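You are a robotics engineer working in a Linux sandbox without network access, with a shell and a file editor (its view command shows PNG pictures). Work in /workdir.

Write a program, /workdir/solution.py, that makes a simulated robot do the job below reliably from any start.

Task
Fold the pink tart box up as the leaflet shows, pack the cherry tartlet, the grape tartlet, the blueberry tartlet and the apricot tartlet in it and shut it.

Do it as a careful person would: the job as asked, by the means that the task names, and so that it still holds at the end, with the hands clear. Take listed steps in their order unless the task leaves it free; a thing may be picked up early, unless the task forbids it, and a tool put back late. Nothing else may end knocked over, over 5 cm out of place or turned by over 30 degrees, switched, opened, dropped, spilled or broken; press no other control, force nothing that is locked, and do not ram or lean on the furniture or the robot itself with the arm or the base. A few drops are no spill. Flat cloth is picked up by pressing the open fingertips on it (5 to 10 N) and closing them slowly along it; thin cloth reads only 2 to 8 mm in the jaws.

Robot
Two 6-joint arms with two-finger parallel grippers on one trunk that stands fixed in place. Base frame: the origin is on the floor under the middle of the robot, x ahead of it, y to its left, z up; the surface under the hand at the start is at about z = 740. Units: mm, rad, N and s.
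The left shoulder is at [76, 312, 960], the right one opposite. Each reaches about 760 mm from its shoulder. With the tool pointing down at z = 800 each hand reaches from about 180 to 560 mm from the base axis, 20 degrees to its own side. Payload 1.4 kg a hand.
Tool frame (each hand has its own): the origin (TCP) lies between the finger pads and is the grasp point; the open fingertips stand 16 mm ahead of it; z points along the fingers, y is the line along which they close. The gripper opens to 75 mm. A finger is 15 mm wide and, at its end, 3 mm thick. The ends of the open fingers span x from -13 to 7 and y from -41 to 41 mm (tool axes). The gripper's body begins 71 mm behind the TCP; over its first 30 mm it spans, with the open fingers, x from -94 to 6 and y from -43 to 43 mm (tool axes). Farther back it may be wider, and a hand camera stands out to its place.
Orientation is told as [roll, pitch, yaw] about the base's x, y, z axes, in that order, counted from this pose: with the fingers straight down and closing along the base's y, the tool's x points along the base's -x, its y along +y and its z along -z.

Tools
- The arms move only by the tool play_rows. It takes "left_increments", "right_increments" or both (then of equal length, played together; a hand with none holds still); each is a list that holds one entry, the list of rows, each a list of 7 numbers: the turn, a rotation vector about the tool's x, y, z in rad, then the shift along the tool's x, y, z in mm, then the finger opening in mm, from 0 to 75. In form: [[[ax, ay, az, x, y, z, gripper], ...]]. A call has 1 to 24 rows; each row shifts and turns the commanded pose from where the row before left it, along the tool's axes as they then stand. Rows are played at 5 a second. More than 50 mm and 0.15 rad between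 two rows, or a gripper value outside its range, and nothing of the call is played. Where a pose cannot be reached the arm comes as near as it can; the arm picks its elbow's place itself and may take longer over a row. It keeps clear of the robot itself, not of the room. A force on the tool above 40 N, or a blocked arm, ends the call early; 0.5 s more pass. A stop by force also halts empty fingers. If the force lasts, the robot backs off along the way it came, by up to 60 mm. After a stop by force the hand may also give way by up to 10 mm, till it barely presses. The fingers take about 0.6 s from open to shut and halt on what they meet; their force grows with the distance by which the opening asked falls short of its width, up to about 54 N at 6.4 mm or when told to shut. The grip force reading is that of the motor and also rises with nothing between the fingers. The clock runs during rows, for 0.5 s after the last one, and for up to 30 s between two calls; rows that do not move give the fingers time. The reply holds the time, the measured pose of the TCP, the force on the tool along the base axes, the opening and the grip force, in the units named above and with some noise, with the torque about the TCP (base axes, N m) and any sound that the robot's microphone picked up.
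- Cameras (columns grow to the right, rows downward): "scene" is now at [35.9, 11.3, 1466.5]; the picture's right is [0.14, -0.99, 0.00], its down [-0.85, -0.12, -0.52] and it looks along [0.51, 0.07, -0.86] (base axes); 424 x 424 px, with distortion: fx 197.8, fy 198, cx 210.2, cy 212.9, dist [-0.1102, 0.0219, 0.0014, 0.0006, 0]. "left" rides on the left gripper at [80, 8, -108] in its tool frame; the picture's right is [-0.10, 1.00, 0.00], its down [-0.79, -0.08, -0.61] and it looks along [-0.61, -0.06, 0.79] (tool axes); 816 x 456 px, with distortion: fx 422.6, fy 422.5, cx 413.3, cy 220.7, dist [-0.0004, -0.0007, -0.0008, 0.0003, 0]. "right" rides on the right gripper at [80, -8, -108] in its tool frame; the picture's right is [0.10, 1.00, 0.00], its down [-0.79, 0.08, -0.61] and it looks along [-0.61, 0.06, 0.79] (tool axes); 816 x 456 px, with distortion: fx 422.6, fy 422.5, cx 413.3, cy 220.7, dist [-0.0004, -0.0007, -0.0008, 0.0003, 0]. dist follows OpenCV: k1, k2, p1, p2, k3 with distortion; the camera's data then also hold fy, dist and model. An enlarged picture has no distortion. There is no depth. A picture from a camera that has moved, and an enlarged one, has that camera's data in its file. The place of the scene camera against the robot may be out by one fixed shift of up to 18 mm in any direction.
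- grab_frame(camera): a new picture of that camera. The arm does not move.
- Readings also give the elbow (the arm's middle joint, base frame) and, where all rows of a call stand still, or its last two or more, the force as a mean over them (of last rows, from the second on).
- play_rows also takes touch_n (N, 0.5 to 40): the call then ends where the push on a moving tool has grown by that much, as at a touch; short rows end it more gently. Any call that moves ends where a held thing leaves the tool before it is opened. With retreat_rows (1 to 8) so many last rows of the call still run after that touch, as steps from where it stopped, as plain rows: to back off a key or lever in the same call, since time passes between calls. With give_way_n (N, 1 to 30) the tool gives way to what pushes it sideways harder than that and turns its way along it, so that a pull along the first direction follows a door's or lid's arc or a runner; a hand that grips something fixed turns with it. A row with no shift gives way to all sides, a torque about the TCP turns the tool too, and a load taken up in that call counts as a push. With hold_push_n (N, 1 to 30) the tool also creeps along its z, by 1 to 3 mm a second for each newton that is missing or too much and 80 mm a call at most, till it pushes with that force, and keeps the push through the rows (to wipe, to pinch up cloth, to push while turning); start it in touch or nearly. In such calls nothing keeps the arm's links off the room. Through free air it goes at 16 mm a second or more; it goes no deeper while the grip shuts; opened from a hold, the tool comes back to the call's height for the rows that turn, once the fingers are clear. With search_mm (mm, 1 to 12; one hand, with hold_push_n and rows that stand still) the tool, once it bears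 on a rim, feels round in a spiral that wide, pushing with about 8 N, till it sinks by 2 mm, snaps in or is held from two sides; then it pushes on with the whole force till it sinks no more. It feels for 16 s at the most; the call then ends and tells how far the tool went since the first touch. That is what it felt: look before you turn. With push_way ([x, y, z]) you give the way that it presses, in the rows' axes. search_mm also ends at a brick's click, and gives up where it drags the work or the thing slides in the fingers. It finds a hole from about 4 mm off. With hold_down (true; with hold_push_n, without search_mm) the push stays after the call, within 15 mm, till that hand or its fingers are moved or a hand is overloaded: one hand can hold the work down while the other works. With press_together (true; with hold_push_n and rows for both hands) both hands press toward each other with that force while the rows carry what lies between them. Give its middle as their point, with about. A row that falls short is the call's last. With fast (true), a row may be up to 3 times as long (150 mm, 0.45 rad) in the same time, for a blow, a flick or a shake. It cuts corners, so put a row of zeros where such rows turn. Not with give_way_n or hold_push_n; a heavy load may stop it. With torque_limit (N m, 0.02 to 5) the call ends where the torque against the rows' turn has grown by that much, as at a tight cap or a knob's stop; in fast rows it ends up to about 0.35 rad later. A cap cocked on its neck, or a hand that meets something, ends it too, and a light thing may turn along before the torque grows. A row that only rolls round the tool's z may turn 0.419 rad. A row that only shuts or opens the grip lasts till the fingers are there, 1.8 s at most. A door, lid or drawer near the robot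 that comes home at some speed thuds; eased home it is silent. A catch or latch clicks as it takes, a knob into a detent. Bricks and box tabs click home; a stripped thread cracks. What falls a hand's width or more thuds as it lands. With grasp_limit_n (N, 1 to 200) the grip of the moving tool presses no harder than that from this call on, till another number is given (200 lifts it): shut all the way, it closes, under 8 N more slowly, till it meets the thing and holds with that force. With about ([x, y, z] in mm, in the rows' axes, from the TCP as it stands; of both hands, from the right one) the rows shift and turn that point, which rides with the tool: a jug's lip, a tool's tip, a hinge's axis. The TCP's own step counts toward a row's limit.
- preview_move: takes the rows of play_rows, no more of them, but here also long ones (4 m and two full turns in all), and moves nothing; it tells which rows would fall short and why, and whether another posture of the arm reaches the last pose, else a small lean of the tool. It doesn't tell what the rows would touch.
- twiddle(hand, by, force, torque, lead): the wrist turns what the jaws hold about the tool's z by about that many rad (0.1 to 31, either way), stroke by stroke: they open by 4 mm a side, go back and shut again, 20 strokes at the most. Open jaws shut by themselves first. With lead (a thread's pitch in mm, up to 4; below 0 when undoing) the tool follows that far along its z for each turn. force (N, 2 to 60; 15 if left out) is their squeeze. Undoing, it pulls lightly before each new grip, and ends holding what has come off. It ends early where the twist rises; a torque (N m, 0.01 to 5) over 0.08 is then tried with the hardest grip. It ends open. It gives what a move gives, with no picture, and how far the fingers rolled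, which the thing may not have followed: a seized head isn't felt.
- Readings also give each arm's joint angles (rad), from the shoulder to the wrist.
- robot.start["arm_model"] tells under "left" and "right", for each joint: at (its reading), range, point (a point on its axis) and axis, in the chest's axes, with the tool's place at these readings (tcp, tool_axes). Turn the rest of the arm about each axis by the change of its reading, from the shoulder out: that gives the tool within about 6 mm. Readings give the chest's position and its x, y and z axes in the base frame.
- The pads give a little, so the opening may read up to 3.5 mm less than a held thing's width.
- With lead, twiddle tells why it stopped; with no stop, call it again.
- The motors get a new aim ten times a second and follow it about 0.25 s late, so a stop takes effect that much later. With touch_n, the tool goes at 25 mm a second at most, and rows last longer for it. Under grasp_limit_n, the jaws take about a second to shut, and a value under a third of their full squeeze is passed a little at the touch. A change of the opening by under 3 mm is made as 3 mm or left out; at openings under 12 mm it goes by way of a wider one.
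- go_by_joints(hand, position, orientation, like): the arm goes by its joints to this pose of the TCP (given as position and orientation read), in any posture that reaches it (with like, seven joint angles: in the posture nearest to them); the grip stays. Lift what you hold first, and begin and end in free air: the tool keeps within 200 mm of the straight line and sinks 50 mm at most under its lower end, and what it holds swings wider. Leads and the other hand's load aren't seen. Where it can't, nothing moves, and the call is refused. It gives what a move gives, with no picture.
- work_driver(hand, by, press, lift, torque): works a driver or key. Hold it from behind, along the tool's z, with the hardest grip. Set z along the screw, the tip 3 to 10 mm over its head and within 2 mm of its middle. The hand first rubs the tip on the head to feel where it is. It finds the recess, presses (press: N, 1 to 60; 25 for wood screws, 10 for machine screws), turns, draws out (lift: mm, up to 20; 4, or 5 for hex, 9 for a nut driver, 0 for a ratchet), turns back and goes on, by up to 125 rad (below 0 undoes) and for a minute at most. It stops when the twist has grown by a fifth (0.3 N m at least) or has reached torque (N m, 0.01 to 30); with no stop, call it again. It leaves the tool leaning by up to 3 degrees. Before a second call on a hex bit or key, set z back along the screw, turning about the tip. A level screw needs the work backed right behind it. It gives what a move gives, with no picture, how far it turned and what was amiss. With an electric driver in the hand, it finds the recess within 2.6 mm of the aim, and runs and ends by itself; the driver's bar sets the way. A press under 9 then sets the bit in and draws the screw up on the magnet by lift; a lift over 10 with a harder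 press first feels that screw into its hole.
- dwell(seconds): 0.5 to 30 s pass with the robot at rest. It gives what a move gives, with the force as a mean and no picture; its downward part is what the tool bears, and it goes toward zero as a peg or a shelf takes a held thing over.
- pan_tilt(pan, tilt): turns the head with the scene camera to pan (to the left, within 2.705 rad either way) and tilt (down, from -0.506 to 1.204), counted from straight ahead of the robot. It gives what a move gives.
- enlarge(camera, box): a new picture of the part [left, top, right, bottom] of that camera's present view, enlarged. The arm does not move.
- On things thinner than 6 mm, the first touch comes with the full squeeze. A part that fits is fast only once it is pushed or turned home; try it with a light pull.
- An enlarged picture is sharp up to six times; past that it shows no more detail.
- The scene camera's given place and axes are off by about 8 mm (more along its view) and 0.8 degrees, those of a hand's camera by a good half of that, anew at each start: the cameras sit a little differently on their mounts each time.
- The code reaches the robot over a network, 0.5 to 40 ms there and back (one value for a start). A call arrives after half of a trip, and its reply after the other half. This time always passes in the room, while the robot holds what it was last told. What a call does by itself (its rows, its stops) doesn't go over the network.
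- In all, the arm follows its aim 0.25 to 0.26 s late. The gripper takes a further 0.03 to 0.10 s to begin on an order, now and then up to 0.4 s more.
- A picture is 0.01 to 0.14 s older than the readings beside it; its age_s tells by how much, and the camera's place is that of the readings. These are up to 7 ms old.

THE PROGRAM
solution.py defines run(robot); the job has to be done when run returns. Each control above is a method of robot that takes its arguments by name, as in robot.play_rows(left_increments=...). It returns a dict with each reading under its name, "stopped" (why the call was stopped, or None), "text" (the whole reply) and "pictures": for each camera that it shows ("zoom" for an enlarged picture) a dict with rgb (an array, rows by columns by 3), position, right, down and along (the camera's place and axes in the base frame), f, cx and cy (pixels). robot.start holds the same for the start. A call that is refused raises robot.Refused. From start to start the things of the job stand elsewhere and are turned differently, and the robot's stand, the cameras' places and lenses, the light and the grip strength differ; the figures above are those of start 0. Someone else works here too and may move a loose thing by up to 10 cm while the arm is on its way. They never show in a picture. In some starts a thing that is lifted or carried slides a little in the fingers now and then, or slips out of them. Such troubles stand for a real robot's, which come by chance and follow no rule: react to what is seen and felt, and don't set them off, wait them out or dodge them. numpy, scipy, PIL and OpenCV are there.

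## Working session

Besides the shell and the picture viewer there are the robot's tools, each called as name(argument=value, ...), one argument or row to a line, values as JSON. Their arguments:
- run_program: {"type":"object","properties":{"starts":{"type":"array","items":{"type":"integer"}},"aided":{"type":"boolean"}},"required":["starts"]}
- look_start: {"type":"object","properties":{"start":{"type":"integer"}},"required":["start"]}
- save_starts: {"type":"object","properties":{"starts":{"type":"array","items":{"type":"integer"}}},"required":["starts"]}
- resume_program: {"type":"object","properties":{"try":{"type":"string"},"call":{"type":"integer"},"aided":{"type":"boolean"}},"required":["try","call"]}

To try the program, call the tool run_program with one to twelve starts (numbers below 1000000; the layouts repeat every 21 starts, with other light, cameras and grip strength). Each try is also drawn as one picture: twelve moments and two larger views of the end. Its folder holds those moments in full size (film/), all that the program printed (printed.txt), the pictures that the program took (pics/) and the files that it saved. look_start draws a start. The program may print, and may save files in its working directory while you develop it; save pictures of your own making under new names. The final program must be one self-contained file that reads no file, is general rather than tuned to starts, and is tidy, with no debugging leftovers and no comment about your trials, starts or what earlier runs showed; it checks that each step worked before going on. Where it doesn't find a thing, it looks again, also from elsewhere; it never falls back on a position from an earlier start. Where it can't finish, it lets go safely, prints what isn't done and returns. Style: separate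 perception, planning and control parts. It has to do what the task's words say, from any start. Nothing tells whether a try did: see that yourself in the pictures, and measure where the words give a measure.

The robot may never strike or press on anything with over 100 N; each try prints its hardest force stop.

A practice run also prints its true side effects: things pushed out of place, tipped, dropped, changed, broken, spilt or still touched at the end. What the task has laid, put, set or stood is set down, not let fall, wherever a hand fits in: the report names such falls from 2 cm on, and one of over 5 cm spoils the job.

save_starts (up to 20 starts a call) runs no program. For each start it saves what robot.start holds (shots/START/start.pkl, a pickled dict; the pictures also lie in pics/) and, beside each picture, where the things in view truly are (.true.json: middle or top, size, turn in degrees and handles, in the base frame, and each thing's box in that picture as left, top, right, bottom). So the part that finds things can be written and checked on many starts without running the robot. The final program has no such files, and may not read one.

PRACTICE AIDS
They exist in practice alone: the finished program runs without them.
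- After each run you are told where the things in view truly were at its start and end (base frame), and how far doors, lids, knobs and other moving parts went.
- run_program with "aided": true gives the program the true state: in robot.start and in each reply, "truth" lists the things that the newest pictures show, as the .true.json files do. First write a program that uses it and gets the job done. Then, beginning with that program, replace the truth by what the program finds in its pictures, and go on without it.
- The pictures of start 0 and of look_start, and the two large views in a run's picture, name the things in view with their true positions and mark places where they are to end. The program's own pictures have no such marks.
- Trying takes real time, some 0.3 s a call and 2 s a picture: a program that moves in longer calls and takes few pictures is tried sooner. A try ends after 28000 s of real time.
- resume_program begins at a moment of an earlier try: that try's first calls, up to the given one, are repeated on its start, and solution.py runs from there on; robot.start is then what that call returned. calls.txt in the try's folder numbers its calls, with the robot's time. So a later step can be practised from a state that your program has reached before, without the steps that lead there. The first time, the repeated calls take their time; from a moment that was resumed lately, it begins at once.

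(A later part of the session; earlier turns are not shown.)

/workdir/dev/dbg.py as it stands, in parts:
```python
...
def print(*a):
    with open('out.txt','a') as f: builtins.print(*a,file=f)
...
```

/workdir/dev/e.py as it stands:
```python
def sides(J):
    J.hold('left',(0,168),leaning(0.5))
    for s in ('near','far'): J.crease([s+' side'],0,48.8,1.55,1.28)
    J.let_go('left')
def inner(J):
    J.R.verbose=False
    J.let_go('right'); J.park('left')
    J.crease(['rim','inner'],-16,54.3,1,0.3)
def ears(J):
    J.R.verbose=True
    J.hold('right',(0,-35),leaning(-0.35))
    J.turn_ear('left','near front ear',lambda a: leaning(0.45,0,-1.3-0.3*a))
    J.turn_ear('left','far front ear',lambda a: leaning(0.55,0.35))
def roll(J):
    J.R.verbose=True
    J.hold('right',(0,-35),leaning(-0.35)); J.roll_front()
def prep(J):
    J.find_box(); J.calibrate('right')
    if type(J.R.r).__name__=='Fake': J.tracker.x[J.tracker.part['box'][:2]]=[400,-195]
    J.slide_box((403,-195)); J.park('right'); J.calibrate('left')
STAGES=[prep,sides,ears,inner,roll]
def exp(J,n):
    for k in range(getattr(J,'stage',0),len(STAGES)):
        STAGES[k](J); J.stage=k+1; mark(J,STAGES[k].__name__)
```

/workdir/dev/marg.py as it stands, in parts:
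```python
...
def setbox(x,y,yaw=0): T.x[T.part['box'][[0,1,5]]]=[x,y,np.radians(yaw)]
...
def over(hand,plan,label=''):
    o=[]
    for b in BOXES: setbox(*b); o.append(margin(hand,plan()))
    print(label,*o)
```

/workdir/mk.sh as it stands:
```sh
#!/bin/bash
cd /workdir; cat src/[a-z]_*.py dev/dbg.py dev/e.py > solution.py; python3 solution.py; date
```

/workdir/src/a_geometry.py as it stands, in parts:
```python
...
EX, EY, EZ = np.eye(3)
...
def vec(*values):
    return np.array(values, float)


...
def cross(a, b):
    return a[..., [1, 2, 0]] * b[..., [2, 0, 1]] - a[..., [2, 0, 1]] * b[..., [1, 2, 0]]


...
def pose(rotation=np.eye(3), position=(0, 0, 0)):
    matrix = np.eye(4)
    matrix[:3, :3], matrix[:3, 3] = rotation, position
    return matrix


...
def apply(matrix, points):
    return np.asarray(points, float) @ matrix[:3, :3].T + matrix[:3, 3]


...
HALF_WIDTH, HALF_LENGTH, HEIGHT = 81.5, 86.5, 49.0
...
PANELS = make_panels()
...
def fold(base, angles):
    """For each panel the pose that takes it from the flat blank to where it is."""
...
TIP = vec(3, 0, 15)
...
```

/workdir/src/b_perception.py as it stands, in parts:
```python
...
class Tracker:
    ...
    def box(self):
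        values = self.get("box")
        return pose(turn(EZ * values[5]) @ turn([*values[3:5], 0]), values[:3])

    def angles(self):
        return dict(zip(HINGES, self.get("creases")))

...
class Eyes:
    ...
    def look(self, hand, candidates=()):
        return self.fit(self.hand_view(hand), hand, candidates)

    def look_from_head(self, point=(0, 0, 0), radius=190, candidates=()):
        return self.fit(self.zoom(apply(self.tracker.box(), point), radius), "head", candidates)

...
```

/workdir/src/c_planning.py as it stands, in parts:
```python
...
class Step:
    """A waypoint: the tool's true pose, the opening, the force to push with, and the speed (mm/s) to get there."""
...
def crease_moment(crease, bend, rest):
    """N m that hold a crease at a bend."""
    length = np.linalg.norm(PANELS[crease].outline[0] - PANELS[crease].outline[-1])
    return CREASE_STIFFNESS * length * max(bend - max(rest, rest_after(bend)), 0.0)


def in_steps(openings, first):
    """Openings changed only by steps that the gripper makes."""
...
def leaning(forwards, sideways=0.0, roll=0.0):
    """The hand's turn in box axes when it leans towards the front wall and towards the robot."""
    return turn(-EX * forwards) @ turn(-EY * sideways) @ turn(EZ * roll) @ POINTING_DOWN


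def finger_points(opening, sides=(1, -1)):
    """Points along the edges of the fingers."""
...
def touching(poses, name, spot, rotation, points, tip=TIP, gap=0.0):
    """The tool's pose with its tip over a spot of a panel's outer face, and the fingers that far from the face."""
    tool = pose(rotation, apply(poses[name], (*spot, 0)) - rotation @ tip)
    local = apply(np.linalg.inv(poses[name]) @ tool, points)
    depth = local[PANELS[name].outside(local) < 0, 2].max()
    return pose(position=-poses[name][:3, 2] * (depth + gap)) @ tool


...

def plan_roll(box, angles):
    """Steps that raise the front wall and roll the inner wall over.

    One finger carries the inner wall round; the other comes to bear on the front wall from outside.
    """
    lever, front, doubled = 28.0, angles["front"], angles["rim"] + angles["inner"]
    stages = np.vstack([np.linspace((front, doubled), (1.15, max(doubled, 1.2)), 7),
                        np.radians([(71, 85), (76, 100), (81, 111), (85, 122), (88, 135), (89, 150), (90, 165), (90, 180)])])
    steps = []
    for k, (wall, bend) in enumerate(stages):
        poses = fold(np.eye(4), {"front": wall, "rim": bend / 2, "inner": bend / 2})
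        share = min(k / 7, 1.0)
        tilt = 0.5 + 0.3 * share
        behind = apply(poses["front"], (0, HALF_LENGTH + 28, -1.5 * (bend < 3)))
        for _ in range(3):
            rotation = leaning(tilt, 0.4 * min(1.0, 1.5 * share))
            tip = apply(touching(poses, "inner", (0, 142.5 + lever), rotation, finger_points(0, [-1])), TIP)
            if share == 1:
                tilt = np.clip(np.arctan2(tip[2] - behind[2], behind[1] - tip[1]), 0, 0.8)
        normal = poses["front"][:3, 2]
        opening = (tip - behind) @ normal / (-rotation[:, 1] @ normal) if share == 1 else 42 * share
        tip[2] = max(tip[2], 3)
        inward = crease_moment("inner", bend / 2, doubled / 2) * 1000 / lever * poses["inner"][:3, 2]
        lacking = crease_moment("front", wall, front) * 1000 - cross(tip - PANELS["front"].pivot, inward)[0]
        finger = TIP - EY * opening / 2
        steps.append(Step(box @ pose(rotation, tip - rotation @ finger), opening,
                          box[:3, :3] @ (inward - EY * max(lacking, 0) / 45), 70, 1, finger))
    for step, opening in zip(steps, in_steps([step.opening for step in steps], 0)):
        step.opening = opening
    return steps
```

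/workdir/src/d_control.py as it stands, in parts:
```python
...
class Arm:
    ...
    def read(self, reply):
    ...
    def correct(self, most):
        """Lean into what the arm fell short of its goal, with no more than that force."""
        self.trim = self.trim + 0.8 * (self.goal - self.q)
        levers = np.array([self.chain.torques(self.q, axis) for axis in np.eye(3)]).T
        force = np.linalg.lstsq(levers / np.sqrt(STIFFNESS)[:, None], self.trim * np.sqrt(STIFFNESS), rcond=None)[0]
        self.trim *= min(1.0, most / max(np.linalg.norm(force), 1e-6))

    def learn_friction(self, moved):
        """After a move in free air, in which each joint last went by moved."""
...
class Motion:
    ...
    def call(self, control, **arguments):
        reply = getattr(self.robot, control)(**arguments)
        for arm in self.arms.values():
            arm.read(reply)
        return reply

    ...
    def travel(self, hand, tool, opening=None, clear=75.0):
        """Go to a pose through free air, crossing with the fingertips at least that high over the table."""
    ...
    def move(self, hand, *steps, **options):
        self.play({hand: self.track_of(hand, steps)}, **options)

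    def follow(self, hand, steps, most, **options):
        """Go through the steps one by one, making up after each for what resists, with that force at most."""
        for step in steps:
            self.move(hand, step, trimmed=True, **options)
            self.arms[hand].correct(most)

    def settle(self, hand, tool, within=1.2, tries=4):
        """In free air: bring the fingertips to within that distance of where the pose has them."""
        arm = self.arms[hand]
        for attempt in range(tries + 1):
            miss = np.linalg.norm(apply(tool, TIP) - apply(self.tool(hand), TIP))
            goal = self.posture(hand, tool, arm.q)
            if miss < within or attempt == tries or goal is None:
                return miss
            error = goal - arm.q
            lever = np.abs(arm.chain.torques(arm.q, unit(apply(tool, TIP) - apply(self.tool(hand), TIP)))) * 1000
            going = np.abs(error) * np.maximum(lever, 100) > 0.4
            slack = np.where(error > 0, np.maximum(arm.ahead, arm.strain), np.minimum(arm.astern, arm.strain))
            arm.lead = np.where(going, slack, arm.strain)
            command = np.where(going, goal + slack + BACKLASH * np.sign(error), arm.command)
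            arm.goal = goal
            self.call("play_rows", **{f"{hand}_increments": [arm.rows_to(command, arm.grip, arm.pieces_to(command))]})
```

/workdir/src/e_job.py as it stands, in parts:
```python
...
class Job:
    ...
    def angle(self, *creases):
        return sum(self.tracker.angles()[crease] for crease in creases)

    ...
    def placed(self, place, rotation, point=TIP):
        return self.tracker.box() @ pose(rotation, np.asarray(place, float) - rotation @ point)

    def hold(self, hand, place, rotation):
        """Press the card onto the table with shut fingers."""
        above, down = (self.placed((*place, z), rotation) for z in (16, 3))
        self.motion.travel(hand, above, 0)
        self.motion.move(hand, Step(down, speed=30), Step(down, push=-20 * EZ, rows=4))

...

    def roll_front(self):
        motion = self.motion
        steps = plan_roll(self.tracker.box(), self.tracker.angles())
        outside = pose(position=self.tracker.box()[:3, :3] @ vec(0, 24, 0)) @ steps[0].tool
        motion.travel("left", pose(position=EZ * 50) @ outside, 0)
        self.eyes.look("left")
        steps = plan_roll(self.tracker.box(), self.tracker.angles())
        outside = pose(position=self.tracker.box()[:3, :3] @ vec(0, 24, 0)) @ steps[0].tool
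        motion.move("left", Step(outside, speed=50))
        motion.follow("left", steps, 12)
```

```bash
cd /workdir && cp -r src bak/src_035 && python3 - <<'E'
import re
p='src/c_planning.py'; s=open(p).read()
i=s.index('def plan_roll')
s=s[:i]+'''def plan_roll(box, angles):
    """Steps that raise the front wall, and steps that then roll the inner wall over.

    One finger carries the inner wall round; the other comes to bear on the front wall from outside.
    """
    front, doubled = angles["front"], angles["rim"] + angles["inner"]

    def step(wall, bend, lever, tilt, opening=None):
        poses = fold(np.eye(4), {"front": wall, "rim": bend / 2, "inner": bend / 2})
        behind = apply(poses["front"], (0, HALF_LENGTH + 26, -1.5 * (bend < 3)))
        for _ in range(3):
            rotation = leaning(tilt, 0.4 * np.clip(bend - 1, 0, 1))
            tip = apply(touching(poses, "inner", (0, 142.5 + lever), rotation, finger_points(0, [-1])), TIP)
            if opening is None:
                tilt = np.clip(np.arctan2(tip[2] - behind[2], behind[1] - tip[1]), 0, 1.1)
        normal = poses["front"][:3, 2]
        inward = crease_moment("inner", bend / 2, doubled / 2) * 1000 / lever * poses["inner"][:3, 2]
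        if opening is None:
            opening = (tip - behind) @ normal / (-rotation[:, 1] @ normal)
            lacking = crease_moment("front", wall, front) * 1000 - cross(tip - PANELS["front"].pivot, inward)[0]
            inward = inward - EY * max(lacking, 0) / 35
        tip[2] = max(tip[2], 4)
        finger = TIP - EY * opening / 2
        return Step(box @ pose(rotation, tip - rotation @ finger), opening, box[:3, :3] @ inward, 70, 1, finger)

    rolling = [step(*np.radians(bends), 35, 1.0) for bends in
               ((76, 70), (80, 82), (83, 95), (85, 108), (86, 120), (87, 133), (88, 146), (89, 159), (90, 171), (90, 180))]
    shares = np.linspace(0, 1, 17)
    raising = [step(np.interp(share, (0, 0.25, 1), (front, max(front, 0.2), 1.22)),
                    np.interp(share, (0, 0.25, 1), (doubled, max(doubled, 0.85), max(doubled, 1.08))),
                    np.interp(share, (0, 0.4, 1), (34, 39, 37)), np.interp(share, (0.1, 0.9), (0.5, 1.1)),
                    np.interp(share, (0.2, 1), (0, rolling[0].opening))) for share in shares]
    for planned, opening in zip(raising + rolling, in_steps([planned.opening for planned in raising + rolling], 0)):
        planned.opening = opening
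    return raising, rolling
'''
open(p,'w').write(s)
p='src/e_job.py'; s=open(p).read()
i=s.index('    def roll_front')
s=s[:i]+'''    def roll_front(self):
        motion = self.motion
        raising, rolling = plan_roll(self.tracker.box(), self.tracker.angles())
        outside = pose(position=self.tracker.box()[:3, :3] @ vec(0, 20, 0)) @ raising[0].tool
        motion.travel("left", pose(position=EZ * 50) @ outside, 0)
        self.eyes.look("left")
        raising, rolling = plan_roll(self.tracker.box(), self.tracker.angles())
        outside = pose(position=self.tracker.box()[:3, :3] @ vec(0, 20, 0)) @ raising[0].tool
        motion.move("left", Step(outside, speed=50))
        for first in range(0, len(raising), 3):
            motion.move("left", *raising[first:first + 3])
        motion.follow("left", rolling, 10)
        motion.call("dwell", seconds=2)
        self.eyes.look_from_head((0, 80, 30), 120)
        tool = motion.tool("left")
        motion.move("left", Step(tool, 40, rows=4), Step(pose(position=EZ * 70) @ tool))
        self.eyes.look("left")
'''
open(p,'w').write(s)
E
./mk.sh; cat > tmp/t.py <<'E'
exec(open('/workdir/dev/marg.py').read())
A={**T.angles(),'rim':0.14,'inner':0.2}
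over('left',lambda: plan_roll(T.box(),A)[0],'raise'); over('left',lambda: plan_roll(T.box(),A)[1],'roll')
setbox(0,0); T.x[T.part['box'][2]]=0
for s in sum(plan_roll(T.box(),A),[]): print(apply(s.tool,TIP-EY*s.opening/2),apply(s.tool,TIP+EY*s.opening/2),round(s.opening),s.push[:3],np.degrees(np.arctan2(-s.tool[1,2],-s.tool[2,2])).round())
E
python3 tmp/t.py
```

```text
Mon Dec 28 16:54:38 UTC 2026
raise 0.68j4x290 0.79j4x260 0.62j4x319 0.74j4x285 0.61j4x295
roll 0.68j3x246 0.62j3x226 0.62j3x266 0.66j3x250 0.71j4x242
[  0.   183.07   4.  ] [  0.   183.07   4.  ] 0 [0. 0. 0.] 29.0
[  0.   181.     7.99] [  0.   181.     7.99] 0 [ 0.   -0.23  0.4 ] 29.0
[  0.   176.82  22.52] [  0.   176.82  22.52] 0 [ 0.   -0.58  0.69] 30.0
[  0.   170.44  35.03] [  0.   170.44  35.03] 0 [ 0.   -1.01  0.85] 32.0
[  0.   162.66  45.25] [  0.   165.62  43.17] 4 [ 0.   -1.49  0.86] 35.0
[  0.   157.45  53.08] [  0.   163.88  48.1 ] 8 [ 0.   -1.6   0.71] 38.0
[  0.   152.24  60.04] [  0.   161.86  51.83] 13 [ 0.   -1.69  0.55] 40.0
[  0.   146.17  65.89] [  0.   158.68  54.16] 17 [ 0.   -1.79  0.38] 43.0
[  0.   139.48  70.72] [  0.   154.58  55.18] 22 [ 0.   -1.89  0.2 ] 46.0
[  0.   132.38  74.86] [  0.   149.72  55.24] 26 [ 0.   -1.97 -0.  ] 49.0
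[  0.   124.94  78.27] [  0.   144.18  54.34] 31 [ 0.   -2.04 -0.21] 51.0
[  0.   117.25  80.91] [  0.   138.    52.46] 35 [ 0.   -2.08 -0.44] 54.0
[  0.   109.4   82.79] [  0.   131.28  49.62] 40 [ 0.   -2.09 -0.68] 57.0
[  0.   101.47  83.88] [  0.   124.09  45.85] 44 [ 0.   -2.08 -0.92] 59.0
[ 0.   93.61 84.23] [  0.   116.54  41.2 ] 49 [ 0.   -2.04 -1.17] 62.0
[ 0.   86.04 83.99] [  0.   110.2   36.51] 53 [ 0.   -1.97 -1.42] 63.0
[ 0.   78.57 83.05] [  0.   104.78  31.55] 58 [ 0.   -1.87 -1.67] 63.0
[ 0.   67.82 76.62] [ 0.  95.7 26. ] 58 [ 0.   -2.   -2.52] 61.0
[ 0.   58.75 68.46] [ 0.   93.95 26.6 ] 55 [ 0.   -2.04 -3.17] 50.0
[ 0.   53.02 58.91] [ 0.   92.65 26.94] 51 [ 0.   -2.08 -3.66] 39.0
[ 0.   50.84 49.38] [ 0.   91.75 27.13] 47 [ 0.   -2.13 -3.89] 29.0
[ 0.   51.58 41.16] [ 0.   91.31 27.22] 42 [ 0.   -2.22 -3.85] 19.0
[ 0.   54.45 32.9 ] [ 0.   90.86 27.35] 37 [ 0.   -2.33 -3.53] 9.0
[ 0.   59.16 25.79] [ 0.   90.35 25.79] 31 [ 0.   -2.43 -2.9 ] -0.0
[ 0.   65.52 20.19] [ 0.   89.83 20.19] 24 [ 0.   -2.52 -1.97] -0.0
[ 0.   72.35 16.75] [ 0.   89.5  16.75] 17 [ 0.   -2.57 -0.87] -0.0
[ 0.  78.  15.5] [ 0.  88.  15.5] 10 [ 0.   -2.55 -0.  ] -0.0
```

resume_program(
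  try="034_start12",
  call=187,
  aided=true,
)

```text
start 12: the program ran to its end; ended at 362 s after 25 calls; force stops 0; side effects: tart box is still touched; picture: runs/035_start12/film.png
truly, at the start (base frame, mm): pink tart box middle [510.0, -142.0, 742.0], turned 180.0 degrees; cherry tartlet middle [628.0, 162.0, 762.0], turned 96.0 degrees; pink tart box inside top [510.0, -143.0, 743.0], turned 180.0 degrees; grape tartlet middle [619.0, 248.0, 762.0], turned 119.0 degrees; blueberry tartlet middle [528.0, 151.0, 762.0], turned 142.0 degrees; apricot tartlet middle [519.0, 237.0, 762.0], turned 165.0 degrees; pink tart box right side middle [404.0, -141.0, 742.0], turned to -0.0 degrees (shut 90.0, open 0.0); pink tart box right front ear middle [404.0, -29.0, 741.0], turned to 0.0 degrees (shut 90.0, open 0.0); pink tart box right back ear middle [404.0, -252.0, 742.0], turned to -0.0 degrees (shut 90.0, open 0.0); pink tart box front wall middle [510.0, -30.0, 741.0], turned to 0.0 degrees (shut 90.0, open 0.0); pink tart box wall top middle [510.0, -2.0, 741.0], turned to -0.0 degrees (shut 90.0, open 0.0); pink tart box inner wall middle [510.0, 25.0, 741.0], turned to -0.0 degrees (shut 90.0, open 0.0); pink tart box back wall middle [510.0, -253.0, 742.0], turned to -0.0 degrees (shut 90.0, open 0.0); pink tart box right lid wing middle [414.0, -362.0, 741.0], turned to 0.0 degrees (shut 90.0, open 0.0); pink tart box left side middle [616.0, -142.0, 742.0], turned to -0.0 degrees (shut 90.0, open 0.0); pink tart box left front ear middle [616.0, -29.0, 741.0], turned to 0.0 degrees (shut 90.0, open 0.0)
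truly, at the end (base frame, mm): pink tart box middle [403.0, -215.0, 741.0], turned 178.0 degrees; cherry tartlet middle [628.0, 162.0, 762.0], turned 96.0 degrees; pink tart box inside top [402.0, -216.0, 743.0], turned 178.0 degrees; grape tartlet middle [619.0, 248.0, 762.0], turned 119.0 degrees; blueberry tartlet middle [528.0, 151.0, 762.0], turned 142.0 degrees; apricot tartlet middle [519.0, 237.0, 762.0], turned 165.0 degrees; pink tart box back wall middle [399.0, -326.0, 741.0], turned to 0.0 degrees (shut 90.0, open 0.0); pink tart box left side middle [489.0, -217.0, 766.0], turned to 78.1 degrees (shut 90.0, open 0.0); pink tart box inner wall middle [406.0, -98.0, 811.0], turned to 25.1 degrees (shut 90.0, open 0.0); pink tart box right side middle [316.0, -212.0, 766.0], turned to 78.5 degrees (shut 90.0, open 0.0); pink tart box left back ear middle [487.0, -328.0, 765.0], turned to -1.2 degrees (shut 90.0, open 0.0); pink tart box right back ear middle [313.0, -323.0, 765.0], turned to -0.9 degrees (shut 90.0, open 0.0); pink tart box wall top middle [406.0, -97.0, 784.0], turned to 17.8 degrees (shut 90.0, open 0.0); pink tart box right front ear middle [347.0, -124.0, 771.0], turned to 78.9 degrees (shut 90.0, open 0.0); pink tart box front wall middle [405.0, -113.0, 761.0], turned to 52.7 degrees (shut 90.0, open 0.0); pink tart box left front ear middle [463.0, -127.0, 771.0], turned to 78.6 degrees (shut 90.0, open 0.0)
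truly, parts that move: pink tart box right side turns from 90 (shut) to 0 (open) degrees: -0 at the start, -0 to 136.3 on the way, 78.5 at the end; pink tart box right front ear turns from 90 (shut) to 0 (open) degrees: 0 at the start, -3.6 to 133.8 on the way, 78.9 at the end; pink tart box right back ear turns from 90 (shut) to 0 (open) degrees: -0 at the start, -3.6 to -0 on the way, -0.9 at the end; pink tart box front wall turns from 90 (shut) to 0 (open) degrees: 0 at the start, -2.3 to 96.1 on the way, 52.7 at the end; pink tart box wall top turns from 90 (shut) to 0 (open) degrees: -0 at the start, -0.2 to 36.4 on the way, 17.8 at the end; pink tart box inner wall turns from 90 (shut) to 0 (open) degrees: -0 at the start, -0.8 to 50.9 on the way, 25.1 at the end; pink tart box back wall turns from 90 (shut) to 0 (open) degrees: -0 at the start, -0 to 0.5 on the way, 0 at the end; pink tart box right lid wing turns from 90 (shut) to 0 (open) degrees: 0 at the start, 0 to 0 on the way, 0 at the end
```

```bash
cd /workdir && cut -c1-150 runs/035_start12/out.txt; ls runs/035_start12/pics runs/035_start12/film
```

```text
resumed /workdir/runs/034_start12/cp187.pkl
#188 travel r[-3 -36 16] e[-3 -1 0] F[0 -1 3] g0/36 | (402,-215,2)y-2 NS=77 FS=78 NFE=66 FFE=50 FBE=-1 rim=8 inner=12 
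#189 hold r[-0 -38 3] e[-0 -3 -0] F[1 -1 22] g0/37 | (402,-215,1)y-2 
  look#191 l 0.50 44 err(3,-0,-0) 
#192 roll_front l[-0 202 4] e[-0 -1 0] F[1 0 2] g0/43 | 
#193 roll_front l[3 180 19] e[3 3 -4] F[2 0 -3] g0/43 | front=3 rim=12 inner=15 
#194 roll_front l[3 163 46] e[3 3 -4] F[6 -2 -3] g8/0 | front=14 rim=21 inner=26 
#195 roll_front l[3 146 62][3 162 47] e[3 7 -8] F[6 -1 -3] g21/0 | FS=73 FFE=53 front=24 rim=24 inner=28 
#196 roll_front l[3 118 81][3 139 52] e[3 1 -0] F[1 3 2] g36/0 | NS=72 FS=69 NFE=71 FFE=69 front=47 
#197 roll_front l[1 95 83][1 119 40] e[1 2 -1] F[1 3 4] g49/0 | NS=71 NFE=79 FFE=78 front=63 
#198 roll_front l[2 76 87][2 102 35] e[2 -3 4] F[-5 4 4] g58/0 | NFE=85 FFE=84 front=77 rim=22 inner=26 
#199 roll_front l[1 65 82][2 92 31] e[2 -3 5] F[4 -1 1] g58/1 | NFE=88 FFE=90 front=83 rim=24 inner=29 
#200 roll_front l[2 53 77][3 87 34] e[3 -6 8] F[-1 2 2] g55/2 | NS=72 FS=70 NFE=104 FFE=105 front=93 
#201 roll_front l[2 49 72][3 88 38] e[2 -5 12] F[-1 3 4] g52/1 | NS=74 FS=73 NFE=110 FFE=111 front=96 rim=27 inner=34 
#202 roll_front l[1 47 66][2 87 43] e[1 -4 16] F[-4 8 12] g47/1 | NS=74 FS=74 NFE=112 FFE=113 rim=28 inner=40 
#203 roll_front l[1 46 64][2 85 49] e[1 -6 22] F[-7 10 19] g42/0 | NFE=114 FFE=114 inner=43 
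#204 roll_front l[1 46 62][2 82 55] e[1 -8 29] F[-7 9 21] g36/0 | NS=76 FS=76 NFE=115 FFE=115 inner=46 
#205 roll_front l[2 47 61][2 78 60] e[2 -13 34] F[-6 8 20] g31/0 | (402,-215,1)y-2 inner=49 
#206 roll_front l[2 46 60][2 70 59] e[2 -19 39] F[-3 -0 20] g24/0 | NS=77 FS=77 NFE=116 FFE=116 rim=29 inner=51 
#207 roll_front l[2 48 61][3 65 59] e[3 -25 43] F[-3 -2 19] g18/4 | rim=32 inner=49 
#208 roll_front l[3 52 59][3 63 58] e[3 -25 43] F[-3 -3 18] g11/2 | FS=78 NFE=119 FFE=118 rim=34 inner=47 
  look#210 h 0.19 6 err(1,0,0) 
#211 roll_front l[4 36 137][6 75 133] e[1 -3 6] F[-0 1 1] g40/0 | (403,-215,1)y-2 NS=78 NFE=79 FFE=79 front=53 rim=18 inner=25 
  look#212 l 0.11 6 err(1,-0,0) 
== CP 212 t=362 roll | (403,-215,1)y-2 NS=78 FS=78 NFE=79 FFE=79 FBE=-1 front=53 rim=18 inner=25 
END 212 362.4 (403,-215,1)y-2 NS=78 FS=78 NFE=79 FFE=79 FBE=-1 front=53 rim=18 inner=25 
runs/035_start12/film:
00_0s.png
01_18s.png
02_48s.png
03_64s.png
04_89s.png
05_109s.png
06_146s.png
07_175s.png
08_219s.png
09_258s.png
10_323s.png
11_362s.png

runs/035_start12/pics:
223_right.json
223_right.png
227_left.json
227_left.png
248_zoom.json
248_zoom.png
250_left.json
250_left.png
```

```bash
cd /workdir && python3 - <<'E'
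p='src/c_planning.py'; s=open(p).read()
i=s.index('    def step(wall, bend, lever, tilt, opening=None):'); j=s.index('    for planned, opening in zip(raising')
s=s[:i]+'''    def step(wall, bend, lever, tilt, opening=None):
        poses = fold(np.eye(4), {"front": wall, "rim": bend / 2, "inner": bend / 2})
        rotation = leaning(tilt, 0.4 * np.clip(bend - 1, 0, 1))
        tip = apply(touching(poses, "inner", (0, 142.5 + lever), rotation, finger_points(0, [-1])), TIP)
        inward = crease_moment("inner", bend / 2, doubled / 2) * 1000 / lever * poses["inner"][:3, 2]
        if opening is None:
            outside = (apply(poses["front"], np.linspace((0, HALF_LENGTH, 0), (0, 137, 0))) - tip) @ rotation
            opening = outside[outside[:, 2] < 0, 1].max()
            lacking = crease_moment("front", wall, front) * 1000 - cross(tip - PANELS["front"].pivot, inward)[0]
            inward = inward - EY * max(lacking, 0) / 45
        tip[2] = max(tip[2], 4)
        finger = TIP - EY * opening / 2
        return Step(box @ pose(rotation, tip - rotation @ finger), opening, box[:3, :3] @ inward, 70, 1, finger)

    rolling = [step(*np.radians((wall, bend)), 35, np.radians(tilt)) for wall, bend, tilt in (
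        (66, 68, 58), (68, 81, 48), (69, 95, 38), (70, 109, 27), (72, 122, 17), (75, 134, 9), (79, 146, 3), (83, 158, 0), (87, 170, 0), (90, 180, 0))]
    shares = np.linspace(0, 1, 17)
    raising = [step(np.interp(share, (0, 0.25, 1), (front, max(front, 0.2), max(front, 1.03))),
                    np.interp(share, (0, 0.25, 1), (doubled, max(doubled, 0.85), max(doubled, 1.05))),
                    np.interp(share, (0, 0.4, 1), (34, 39, 37)), np.interp(share, (0.1, 0.9), (0.5, 1.0)),
                    np.interp(share, (0.2, 1), (0, rolling[0].opening))) for share in shares]
'''+s[j:]
open(p,'w').write(s)
p='src/d_control.py'; s=open(p).read()
s=s.replace('''            self.move(hand, step, trimmed=True, **options)
            self.arms[hand].correct(most)
''','''            for _ in range(3):
                self.move(hand, step, trimmed=True, **options)
                self.arms[hand].correct(most)
                if np.linalg.norm(apply(self.tool(hand), step.point) - apply(step.tool, step.point)) < within:
                    break
''').replace('def follow(self, hand, steps, most, **options)','def follow(self, hand, steps, most, within=np.inf, **options)')
open(p,'w').write(s)
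p='src/e_job.py'; s=open(p).read()
s=s.replace('motion.follow("left", rolling, 10)','motion.follow("left", rolling, 12, 4)')
open(p,'w').write(s)
E
./mk.sh; python3 tmp/t.py | sed -n '1,2p;17,40p'
```

```text
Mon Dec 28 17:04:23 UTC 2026
raise 0.73j4x292 0.83j4x262 0.68j4x322 0.78j4x287 0.67j4x298
roll 0.72j3x246 0.66j3x225 0.66j3x266 0.70j3x249 0.73j4x242
[  0.   108.02  82.52] [  0.   128.74  51.33] 37 [ 0.   -2.14 -0.75] 56.0
[  0.   101.64  83.32] [  0.   123.74  48.9 ] 41 [ 0.   -2.13 -0.96] 57.0
[ 0.   95.29 83.64] [  0.   119.27  46.3 ] 44 [ 0.   -2.1  -1.17] 57.0
[ 0.   82.16 79.55] [  0.   105.68  41.92] 44 [ 0.   -2.15 -2.08] 58.0
[ 0.   73.83 73.2 ] [  0.   103.52  40.22] 44 [ 0.   -1.97 -2.84] 48.0
[ 0.   67.54 65.73] [  0.   102.51  38.4 ] 44 [ 0.   -1.96 -3.52] 38.0
[ 0.   64.42 56.5 ] [  0.   101.2   37.76] 41 [ 0.   -1.88 -4.01] 27.0
[ 0.   62.64 47.23] [ 0.   99.15 36.07] 38 [ 0.   -1.71 -4.21] 17.0
[ 0.   61.19 38.52] [ 0.   98.9  32.55] 38 [ 0.   -1.45 -4.06] 9.0
[ 0.   63.21 29.84] [ 0.   96.42 28.1 ] 33 [ 0.   -1.14 -3.49] 3.0
[ 0.   66.96 22.73] [ 0.   94.14 22.73] 27 [ 0.   -0.88 -2.54] -0.0
[ 0.   72.5  17.71] [ 0.   90.64 17.71] 18 [ 0.   -0.72 -1.25] -0.0
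[ 0.  78.  15.5] [ 0.  88.  15.5] 10 [ 0.  -0.7 -0. ] -0.0
```

resume_program(
  try="034_start12",
  call=187,
  aided=true,
)

```text
start 12: the program ran to its end; ended at 375 s after 43 calls; force stops 0; side effects: tart box is still touched; picture: runs/036_start12/film.png
truly, at the start (base frame, mm): pink tart box middle [510.0, -142.0, 742.0], turned 180.0 degrees; cherry tartlet middle [628.0, 162.0, 762.0], turned 96.0 degrees; pink tart box inside top [510.0, -143.0, 743.0], turned 180.0 degrees; grape tartlet middle [619.0, 248.0, 762.0], turned 119.0 degrees; blueberry tartlet middle [528.0, 151.0, 762.0], turned 142.0 degrees; apricot tartlet middle [519.0, 237.0, 762.0], turned 165.0 degrees; pink tart box right side middle [404.0, -141.0, 742.0], turned to -0.0 degrees (shut 90.0, open 0.0); pink tart box right front ear middle [404.0, -29.0, 741.0], turned to 0.0 degrees (shut 90.0, open 0.0); pink tart box right back ear middle [404.0, -252.0, 742.0], turned to -0.0 degrees (shut 90.0, open 0.0); pink tart box front wall middle [510.0, -30.0, 741.0], turned to 0.0 degrees (shut 90.0, open 0.0); pink tart box wall top middle [510.0, -2.0, 741.0], turned to -0.0 degrees (shut 90.0, open 0.0); pink tart box inner wall middle [510.0, 25.0, 741.0], turned to -0.0 degrees (shut 90.0, open 0.0); pink tart box back wall middle [510.0, -253.0, 742.0], turned to -0.0 degrees (shut 90.0, open 0.0); pink tart box right lid wing middle [414.0, -362.0, 741.0], turned to 0.0 degrees (shut 90.0, open 0.0); pink tart box left side middle [616.0, -142.0, 742.0], turned to -0.0 degrees (shut 90.0, open 0.0); pink tart box left front ear middle [616.0, -29.0, 741.0], turned to 0.0 degrees (shut 90.0, open 0.0)
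truly, at the end (base frame, mm): pink tart box middle [403.0, -214.0, 741.0], turned 178.0 degrees; cherry tartlet middle [628.0, 162.0, 762.0], turned 96.0 degrees; pink tart box inside top [403.0, -216.0, 743.0], turned 178.0 degrees; grape tartlet middle [619.0, 248.0, 762.0], turned 119.0 degrees; blueberry tartlet middle [528.0, 151.0, 762.0], turned 142.0 degrees; apricot tartlet middle [519.0, 237.0, 762.0], turned 165.0 degrees; pink tart box back wall middle [400.0, -326.0, 741.0], turned to 0.0 degrees (shut 90.0, open 0.0); pink tart box inner wall middle [406.0, -103.0, 811.0], turned to 23.8 degrees (shut 90.0, open 0.0); pink tart box left side middle [489.0, -217.0, 766.0], turned to 78.4 degrees (shut 90.0, open 0.0); pink tart box right side middle [316.0, -212.0, 766.0], turned to 78.8 degrees (shut 90.0, open 0.0); pink tart box wall top middle [406.0, -98.0, 784.0], turned to 26.6 degrees (shut 90.0, open 0.0); pink tart box left back ear middle [487.0, -328.0, 765.0], turned to -1.2 degrees (shut 90.0, open 0.0); pink tart box right back ear middle [313.0, -323.0, 765.0], turned to -0.9 degrees (shut 90.0, open 0.0); pink tart box front wall middle [406.0, -113.0, 761.0], turned to 53.3 degrees (shut 90.0, open 0.0); pink tart box right front ear middle [347.0, -124.0, 771.0], turned to 79.3 degrees (shut 90.0, open 0.0); pink tart box left front ear middle [463.0, -127.0, 771.0], turned to 79.0 degrees (shut 90.0, open 0.0)
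truly, parts that move: pink tart box right side turns from 90 (shut) to 0 (open) degrees: -0 at the start, -0 to 80.5 on the way, 78.8 at the end; pink tart box right front ear turns from 90 (shut) to 0 (open) degrees: 0 at the start, 0 to 121.7 on the way, 79.3 at the end; pink tart box right back ear turns from 90 (shut) to 0 (open) degrees: -0 at the start, -0.9 to -0 on the way, -0.9 at the end; pink tart box front wall turns from 90 (shut) to 0 (open) degrees: 0 at the start, 0 to 95.9 on the way, 53.3 at the end; pink tart box wall top turns from 90 (shut) to 0 (open) degrees: -0 at the start, -0 to 49.5 on the way, 26.6 at the end; pink tart box inner wall turns from 90 (shut) to 0 (open) degrees: -0 at the start, -0 to 44.7 on the way, 23.8 at the end; pink tart box back wall turns from 90 (shut) to 0 (open) degrees: -0 at the start, -0 to -0 on the way, 0 at the end; pink tart box right lid wing turns from 90 (shut) to 0 (open) degrees: 0 at the start, 0 to 0 on the way, 0 at the end
```

```bash
cd /workdir && cut -c1-150 runs/036_start12/out.txt | tail -n +8
```

```text
#194 roll_front l[3 164 46] e[3 3 -5] F[7 -2 -2] g6/0 | front=13 rim=21 inner=26 
#195 roll_front l[3 151 58][3 163 47] e[3 7 -9] F[6 -2 -3] g16/0 | FS=76 FFE=51 front=20 rim=23 inner=28 
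#196 roll_front l[3 131 73][3 149 53] e[3 4 -4] F[1 2 2] g26/0 | NS=76 FS=69 NFE=67 FFE=60 front=35 rim=25 inner=29 
#197 roll_front l[1 109 81][1 130 50] e[1 1 -1] F[0 2 3] g37/0 | NS=71 NFE=73 FFE=71 front=52 
#198 roll_front l[0 94 85][0 118 47] e[0 -1 1] F[-3 5 4] g45/0 | NFE=78 FFE=77 front=62 
#199 roll_front l[1 81 84][1 105 46] e[1 -1 4] F[1 2 4] g45/0 | NFE=82 FFE=81 front=70 inner=31 
#200 roll_front l[2 79 84][2 102 45] e[2 -4 4] F[2 1 5] g45/1 | front=72 
#201 roll_front l[1 79 84][2 102 45] e[2 -4 4] F[0 2 5] g45/1 | 
#202 roll_front l[1 74 76][2 104 43] e[1 -0 3] F[0 2 1] g45/2 | NFE=85 FFE=85 front=78 rim=27 inner=32 
#203 roll_front l[1 63 75][2 98 46] e[2 -5 8] F[-0 2 2] g45/1 | NFE=96 FFE=98 front=87 
#204 roll_front l[1 63 74][2 98 46] e[2 -4 8] F[-0 1 3] g45/1 | 
#205 roll_front l[1 64 74][2 99 46] e[2 -4 8] F[-0 1 4] g45/2 | 
#206 roll_front l[1 54 66][2 90 46] e[1 -11 9] F[-4 5 9] g41/1 | NS=74 FS=72 NFE=111 FFE=113 front=96 rim=29 inner=34 
#207 roll_front l[2 55 65][2 91 45] e[2 -9 8] F[1 0 11] g42/3 | inner=36 
#208 roll_front l[1 55 64][1 91 44] e[1 -10 6] F[-0 1 12] g42/3 | NFE=113 FFE=114 rim=30 inner=37 
#209 roll_front l[-1 54 62][-0 91 49] e[-1 -8 14] F[-6 4 14] g39/2 | NS=75 FS=74 NFE=114 rim=31 inner=38 
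#210 roll_front l[-0 55 61][-0 92 49] e[-0 -8 13] F[-5 3 16] g39/2 | FFE=116 inner=40 
#211 roll_front l[-0 55 60][0 92 48] e[0 -8 12] F[-6 3 18] g39/3 | inner=41 
#212 roll_front l[1 53 60][1 91 52] e[1 -8 20] F[-6 5 22] g39/1 | NS=76 FS=75 NFE=115 FFE=117 inner=43 
#213 roll_front l[1 52 59][1 90 52] e[1 -9 20] F[-5 4 21] g39/1 | rim=33 
#214 roll_front l[1 52 59][1 90 52] e[1 -9 20] F[-5 6 21] g39/0 | NS=77 FS=76 NFE=116 FFE=118 rim=34 
#215 roll_front l[1 52 58][1 85 55] e[1 -11 28] F[-7 6 23] g33/0 | rim=35 
#216 roll_front l[0 52 58][1 85 55] e[1 -11 27] F[-5 2 23] g33/0 | NS=78 FS=77 NFE=118 FFE=119 inner=44 
#217 roll_front l[0 52 58][1 85 55] e[1 -11 27] F[-4 3 23] g33/0 | rim=36 
#218 roll_front l[0 52 57][1 79 56] e[1 -15 34] F[-8 7 22] g27/0 | NS=79 FS=79 NFE=118 front=95 rim=38 
#219 roll_front l[0 52 57][1 79 55] e[1 -15 33] F[-8 7 23] g27/0 | (403,-214,1)y-2 FFE=120 
#220 roll_front l[1 52 56][1 79 55] e[1 -15 33] F[-7 8 22] g27/0 | rim=39 
#221 roll_front l[3 56 56][3 75 55] e[3 -16 38] F[-6 3 24] g19/4 | FS=80 NFE=121 rim=45 inner=38 
#222 roll_front l[2 56 56][3 75 55] e[3 -16 38] F[-5 0 26] g19/5 | NS=80 rim=46 inner=36 
#223 roll_front l[3 56 56][3 75 55] e[3 -16 38] F[-8 3 25] g19/5 | 
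#224 roll_front l[4 61 57][4 71 56] e[4 -17 41] F[-5 -1 22] g11/5 | NFE=120 rim=48 inner=34 
#225 roll_front l[4 61 57][4 71 56] e[4 -17 41] F[-7 1 21] g11/5 | 
#226 roll_front l[4 61 57][4 71 56] e[4 -17 41] F[-10 6 20] g11/5 | front=94 
  look#228 h 0.36 18 err(4,-1,0) 
#229 roll_front l[3 41 134][4 81 130] e[1 -5 6] F[-0 -0 2] g40/0 | NS=79 FS=78 NFE=79 FFE=79 front=53 rim=27 inner=24 
  look#230 l 0.41 25 err(5,-1,0) 
== CP 230 t=375 roll | (403,-214,1)y-2 NS=79 FS=78 NFE=79 FFE=79 FBE=-1 front=53 rim=27 inner=24 
END 230 375.0 (403,-214,1)y-2 NS=79 FS=78 NFE=79 FFE=79 FBE=-1 front=53 rim=27 inner=24 
```

```bash
cd /workdir && sed -i 's/^STAGES=.*/STAGES=[prep,sides,ears,inner,roll,roll2]/' dev/e.py && sed -i '1i def roll2(J):\n    J.R.verbose=True; J.roll_front()' dev/e.py && python3 - <<'E'
p='/workdir/src/e_job.py'; s=open(p).read()
s=s.replace('motion.follow("left", rolling, 12, 4)','motion.follow("left", rolling, 12, 6)')
open(p,'w').write(s)
E
./mk.sh
```

```text
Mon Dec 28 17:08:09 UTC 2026
```

resume_program(
  try="036_start12",
  call=230,
  aided=true,
)

```text
start 12: the program ran to its end; ended at 403 s after 27 calls; force stops 1, the hardest at 40 N; side effects: tart box is still touched; tart box inner is still touched; picture: runs/037_start12/film.png
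truly, at the start (base frame, mm): pink tart box middle [510.0, -142.0, 742.0], turned 180.0 degrees; cherry tartlet middle [628.0, 162.0, 762.0], turned 96.0 degrees; pink tart box inside top [510.0, -143.0, 743.0], turned 180.0 degrees; grape tartlet middle [619.0, 248.0, 762.0], turned 119.0 degrees; blueberry tartlet middle [528.0, 151.0, 762.0], turned 142.0 degrees; apricot tartlet middle [519.0, 237.0, 762.0], turned 165.0 degrees; pink tart box right side middle [404.0, -141.0, 742.0], turned to -0.0 degrees (shut 90.0, open 0.0); pink tart box right front ear middle [404.0, -29.0, 741.0], turned to 0.0 degrees (shut 90.0, open 0.0); pink tart box right back ear middle [404.0, -252.0, 742.0], turned to -0.0 degrees (shut 90.0, open 0.0); pink tart box front wall middle [510.0, -30.0, 741.0], turned to 0.0 degrees (shut 90.0, open 0.0); pink tart box wall top middle [510.0, -2.0, 741.0], turned to -0.0 degrees (shut 90.0, open 0.0); pink tart box inner wall middle [510.0, 25.0, 741.0], turned to -0.0 degrees (shut 90.0, open 0.0); pink tart box back wall middle [510.0, -253.0, 742.0], turned to -0.0 degrees (shut 90.0, open 0.0); pink tart box right lid wing middle [414.0, -362.0, 741.0], turned to 0.0 degrees (shut 90.0, open 0.0); pink tart box left side middle [616.0, -142.0, 742.0], turned to -0.0 degrees (shut 90.0, open 0.0); pink tart box left front ear middle [616.0, -29.0, 741.0], turned to 0.0 degrees (shut 90.0, open 0.0)
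truly, at the end (base frame, mm): pink tart box middle [403.0, -214.0, 741.0], turned 178.0 degrees; cherry tartlet middle [628.0, 162.0, 762.0], turned 96.0 degrees; pink tart box inside top [403.0, -216.0, 743.0], turned 178.0 degrees; grape tartlet middle [619.0, 248.0, 762.0], turned 119.0 degrees; blueberry tartlet middle [528.0, 151.0, 762.0], turned 142.0 degrees; apricot tartlet middle [519.0, 237.0, 762.0], turned 165.0 degrees; pink tart box front wall middle [405.0, -127.0, 766.0], turned to 89.4 degrees (shut 90.0, open 0.0); pink tart box inner wall middle [405.0, -138.0, 770.0], turned to 109.6 degrees (shut 90.0, open 0.0); pink tart box wall top middle [405.0, -130.0, 792.0], turned to 59.6 degrees (shut 90.0, open 0.0); pink tart box back wall middle [400.0, -326.0, 742.0], turned to 0.0 degrees (shut 90.0, open 0.0); pink tart box left side middle [485.0, -217.0, 766.0], turned to 87.6 degrees (shut 90.0, open 0.0); pink tart box right side middle [320.0, -212.0, 766.0], turned to 87.6 degrees (shut 90.0, open 0.0); pink tart box left back ear middle [483.0, -327.0, 766.0], turned to -1.2 degrees (shut 90.0, open 0.0); pink tart box right back ear middle [317.0, -323.0, 766.0], turned to -0.9 degrees (shut 90.0, open 0.0); pink tart box lid middle [397.0, -431.0, 742.0], turned to -0.0 degrees (shut 90.0, open 0.0); pink tart box left lid wing middle [493.0, -437.0, 742.0], turned to 0.0 degrees (shut 90.0, open 0.0)
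truly, parts that move: pink tart box right side turns from 90 (shut) to 0 (open) degrees: -0 at the start, -0 to 87.6 on the way, 87.6 at the end; pink tart box right front ear turns from 90 (shut) to 0 (open) degrees: 0 at the start, 0 to 121.7 on the way, 89.5 at the end; pink tart box right back ear turns from 90 (shut) to 0 (open) degrees: -0 at the start, -0.9 to -0 on the way, -0.9 at the end; pink tart box front wall turns from 90 (shut) to 0 (open) degrees: 0 at the start, 0 to 95.9 on the way, 89.4 at the end; pink tart box wall top turns from 90 (shut) to 0 (open) degrees: -0 at the start, -0 to 59.6 on the way, 59.6 at the end; pink tart box inner wall turns from 90 (shut) to 0 (open) degrees: -0 at the start, -0 to 109.6 on the way, 109.6 at the end; pink tart box back wall turns from 90 (shut) to 0 (open) degrees: -0 at the start, -0 to -0 on the way, 0 at the end; pink tart box right lid wing turns from 90 (shut) to 0 (open) degrees: 0 at the start, 0 to 0 on the way, 0 at the end
```

```bash
cd /workdir && cut -c1-150 runs/037_start12/out.txt
```

```text
resumed /workdir/runs/036_start12/cp230.pkl
#231 travel l[3 135 127] e[3 2 -5] F[5 -4 -0] g0/42 | (403,-214,1)y-2 NS=79 FS=78 NFE=79 FFE=79 FBE=-1 front=53 rim=27 inner=24 
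  look#232 l 0.73 45 err(5,-1,0) 
#233 roll_front l[3 134 83] e[3 2 2] F[-1 -0 2] g0/42 | 
#234 roll_front l[1 111 83] e[1 -1 0] F[4 -4 -0] g0/43 | 
#235 roll_front l[0 113 80] e[0 0 -3] F[4 -3 -1] g6/0 | FS=78 
#236 roll_front l[0 107 81][-0 119 70] e[0 1 -5] F[6 -4 -1] g17/0 | NS=77 front=57 
#237 roll_front l[-0 103 79][-1 120 59] e[-0 1 -6] F[4 -2 -0] g27/0 | FS=76 NFE=80 FFE=80 front=60 
#238 roll_front l[2 98 85][2 119 54] e[2 0 0] F[0 -0 2] g38/0 | front=62 
#239 roll_front l[2 94 86][3 118 49] e[2 -1 3] F[-1 1 4] g45/0 | front=63 rim=28 
#240 roll_front l[1 82 82][1 106 44] e[1 0 2] F[0 1 3] g45/0 | NS=76 FS=75 NFE=83 FFE=83 front=68 rim=32 inner=28 
#241 roll_front l[2 70 75][3 99 41] e[2 -4 1] F[0 1 0] g45/0 | NFE=85 FFE=85 front=75 rim=39 inner=33 
#242 roll_front l[2 65 71][2 100 43] e[2 -3 5] F[0 0 0] g45/1 | NFE=88 FFE=89 front=78 rim=43 inner=36 
#243 roll_front l[2 59 67][3 95 47] e[3 -6 10] F[-3 3 7] g41/1 | NFE=97 FFE=97 front=83 inner=37 
#244 roll_front l[3 59 66][3 95 46] e[3 -6 9] F[-2 2 8] g41/2 | NFE=98 FFE=98 
#245 roll_front l[3 59 65][3 95 46] e[3 -6 8] F[-1 1 8] g41/2 | inner=39 
#246 roll_front l[0 50 59][1 87 46] e[0 -12 11] F[-4 3 10] g39/4 | NS=79 FS=79 NFE=110 FFE=111 front=92 rim=42 inner=41 
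#247 roll_front l[0 51 58][0 87 45] e[0 -12 10] F[-4 2 11] g39/4 | 
#248 roll_front l[0 51 57][1 88 44] e[1 -11 9] F[-4 1 11] g39/4 | NFE=111 FFE=112 inner=43 
#249 roll_front l[-0 51 52][0 89 44] e[0 -10 12] F[-3 1 14] g39/2 | NS=83 FS=83 rim=43 inner=50 
#250 roll_front l[0 52 51][1 90 43] e[1 -9 12] F[-5 0 16] g39/2 | 
#251 roll_front l[0 52 50][1 90 43] e[1 -9 11] F[-6 0 18] g39/3 | inner=51 
#252 roll_front l[0 53 49][1 89 46] e[0 -9 18] F[-6 2 20] g35/9 | NS=84 FS=84 NFE=110 FFE=110 rim=37 inner=62 
#253 roll_front l[0 53 49][1 88 46] e[0 -9 18] F[-6 2 19] g35/9 | inner=63 
#254 roll_front l[1 53 49][1 88 46] e[1 -9 18] F[-6 2 19] g35/7 | 
#255 roll_front l[1 56 47][1 87 46] e[1 -9 24] F[-7 5 21] g30/16 | NS=85 FS=85 NFE=105 FFE=106 front=91 rim=22 inner=85 
#256 roll_front l[1 56 47][1 87 46] e[1 -9 24] F[-5 1 20] g30/15 | inner=87 
#257 roll_front l[-1 69 6][-1 96 7] e[0 0 0] F[-0 1 3] g27/0 | NS=88 FS=88 NFE=90 FFE=90 front=89 rim=60 inner=110 
FAILED a move was cut short (stopped in row 1 (left hand): the force on the tool passed its limit at 40 N (the readings are from after the stop); the 
END 257 403.0 (403,-214,1)y-2 NS=88 FS=88 NFE=90 FFE=90 FBE=-1 front=89 rim=60 inner=110 
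```

```bash
cd /workdir && python3 - <<'E'
p='src/c_planning.py'; s=open(p).read()
s=s.replace('''touching(poses, "inner", (0, 142.5 + lever)''','''touching(poses, "inner", (-45, 142.5 + lever)''')
i=s.index('    rolling = [step('); j=s.index('    for planned, opening in zip(raising')
s=s[:i]+'''    stages = vec((60, 62, 44, 58), (63, 76, 43, 50), (66, 92, 41, 40), (69, 108, 39, 28), (74, 122, 37, 16),
                 (83, 138, 36, 6), (87, 155, 35, 0), (90, 172, 35, 0))
    stages = np.array([np.interp(np.arange(0, 7.1, 0.5), range(8), column) for column in stages.T]).T
    rolling = [step(np.radians(wall), np.radians(bend), lever, np.radians(tilt)) for wall, bend, lever, tilt in stages]
    shares = np.linspace(0, 1, 17)
    raising = [step(np.interp(share, (0, 0.25, 1), (front, max(front, 0.2), max(front, 0.97))),
                    np.interp(share, (0, 0.25, 1), (doubled, max(doubled, 0.85), max(doubled, 1.0))),
                    np.interp(share, (0, 0.5, 1), (36, 42, 44)), np.interp(share, (0.1, 0.9), (0.5, 1.0)),
                    np.interp(share, (0.2, 1), (0, rolling[0].opening))) for share in shares]
'''+s[j:]
open(p,'w').write(s)
p='src/d_control.py'; s=open(p).read()
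s=s.replace('''        self.trim *= min(1.0, most / max(np.linalg.norm(force), 1e-6))
''','''        self.trim *= min(1.0, most / max(np.linalg.norm(force), 1e-6))
        return np.linalg.norm(force) < most
''').replace('''        """Lean into what the arm fell short of its goal, with no more than that force."""''','''        """Lean into what the arm fell short of its goal, with no more than that force.  Returns whether that is enough."""''')
i=s.index('    def follow'); j=s.index('    def settle')
s=s[:i]+'''    def follow(self, hand, steps, most, within=np.inf, **options):
        """Go through the steps one by one, making up after each for what resists, with that force at most.

        Returns how many steps were reached to within that distance.
        """
        for count, step in enumerate(steps):
            for _ in range(8):
                self.move(hand, step, trimmed=True, **options)
                enough = self.arms[hand].correct(most)
                if np.linalg.norm(apply(self.tool(hand), step.point) - apply(step.tool, step.point)) < within:
                    break
                if not enough:
                    return count
        return len(steps)

'''+s[j:]
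open(p,'w').write(s)
p='src/e_job.py'; s=open(p).read()
i=s.index('        for first in range(0, len(raising), 3):')
s=s[:i]+'''        motion.move("left", *raising[:8])
        reached = motion.follow("left", raising[9::2] + rolling, 16, 4)
        print("reached", reached)
        tool = motion.tool("left")
        if reached == len(raising[9::2] + rolling):
            last = self.placed((-45, 83, 14), leaning(0, 0.4))
            motion.move("left", Step(last, 0, rows=8), grasp_limit_n=25)
            motion.call("dwell", seconds=2)
            motion.move("left", Step(last, 0, rows=2), grasp_limit_n=200)
            motion.move("left", Step(last, 30, rows=4))
            motion.move("left", Step(pose(position=EZ * 70) @ last))
        else:
            motion.call("dwell", seconds=4)
            motion.move("left", Step(tool, rows=3), Step(pose(position=self.tracker.box()[:3, :3] @ vec(0, 45, 50)) @ tool))
        self.eyes.look("left")
'''
open(p,'w').write(s)
p='dev/e.py'; s=open(p).read()
s=s.replace("J.hold('right',(0,-35),leaning(-0.35)); J.roll_front()","J.hold('right',(-15,-35),leaning(-0.35)); J.roll_front()")
s=s.replace("J.R.verbose=True; J.roll_front()","J.R.verbose=True\n    if J.angle('rim','inner')<2.6: J.roll_front()")
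open(p,'w').write(s)
E
./mk.sh; python3 tmp/t.py | sed -n '1,2p;17,40p'
```

```text
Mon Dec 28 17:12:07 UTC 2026Traceback (most recent call last):
  File "/workdir/tmp/t.py", line 3, in <module>
    over('left',lambda: plan_roll(T.box(),A)[0],'raise'); over('left',lambda: plan_roll(T.box(),A)[1],'roll')
    ~~~~^^^^^^^^^^^^^^^^^^^^^^^^^^^^^^^^^^^^^^^^^^^^^^^^
  File "<string>", line 23, in over
  File "/workdir/tmp/t.py", line 3, in <lambda>
    over('left',lambda: plan_roll(T.box(),A)[0],'raise'); over('left',lambda: plan_roll(T.box(),A)[1],'roll')
                        ~~~~~~~~~^^^^^^^^^^^
  File "/workdir/solution.py", line 870, in plan_roll
    rolling = [step(np.radians(wall), np.radians(bend), lever, np.radians(tilt)) for wall, bend, lever, tilt in stages]
               ~~~~^^^^^^^^^^^^^^^^^^^^^^^^^^^^^^^^^^^^^^^^^^^^^^^^^^^^^^^^^^^^^
  File "/workdir/solution.py", line 860, in step
    opening = outside[outside[:, 2] < 0, 1].max()
    return umr_maximum(a, axis, None, out, keepdims, initial, where)
ValueError: zero-size array to reduction operation maximum which has no identity
```

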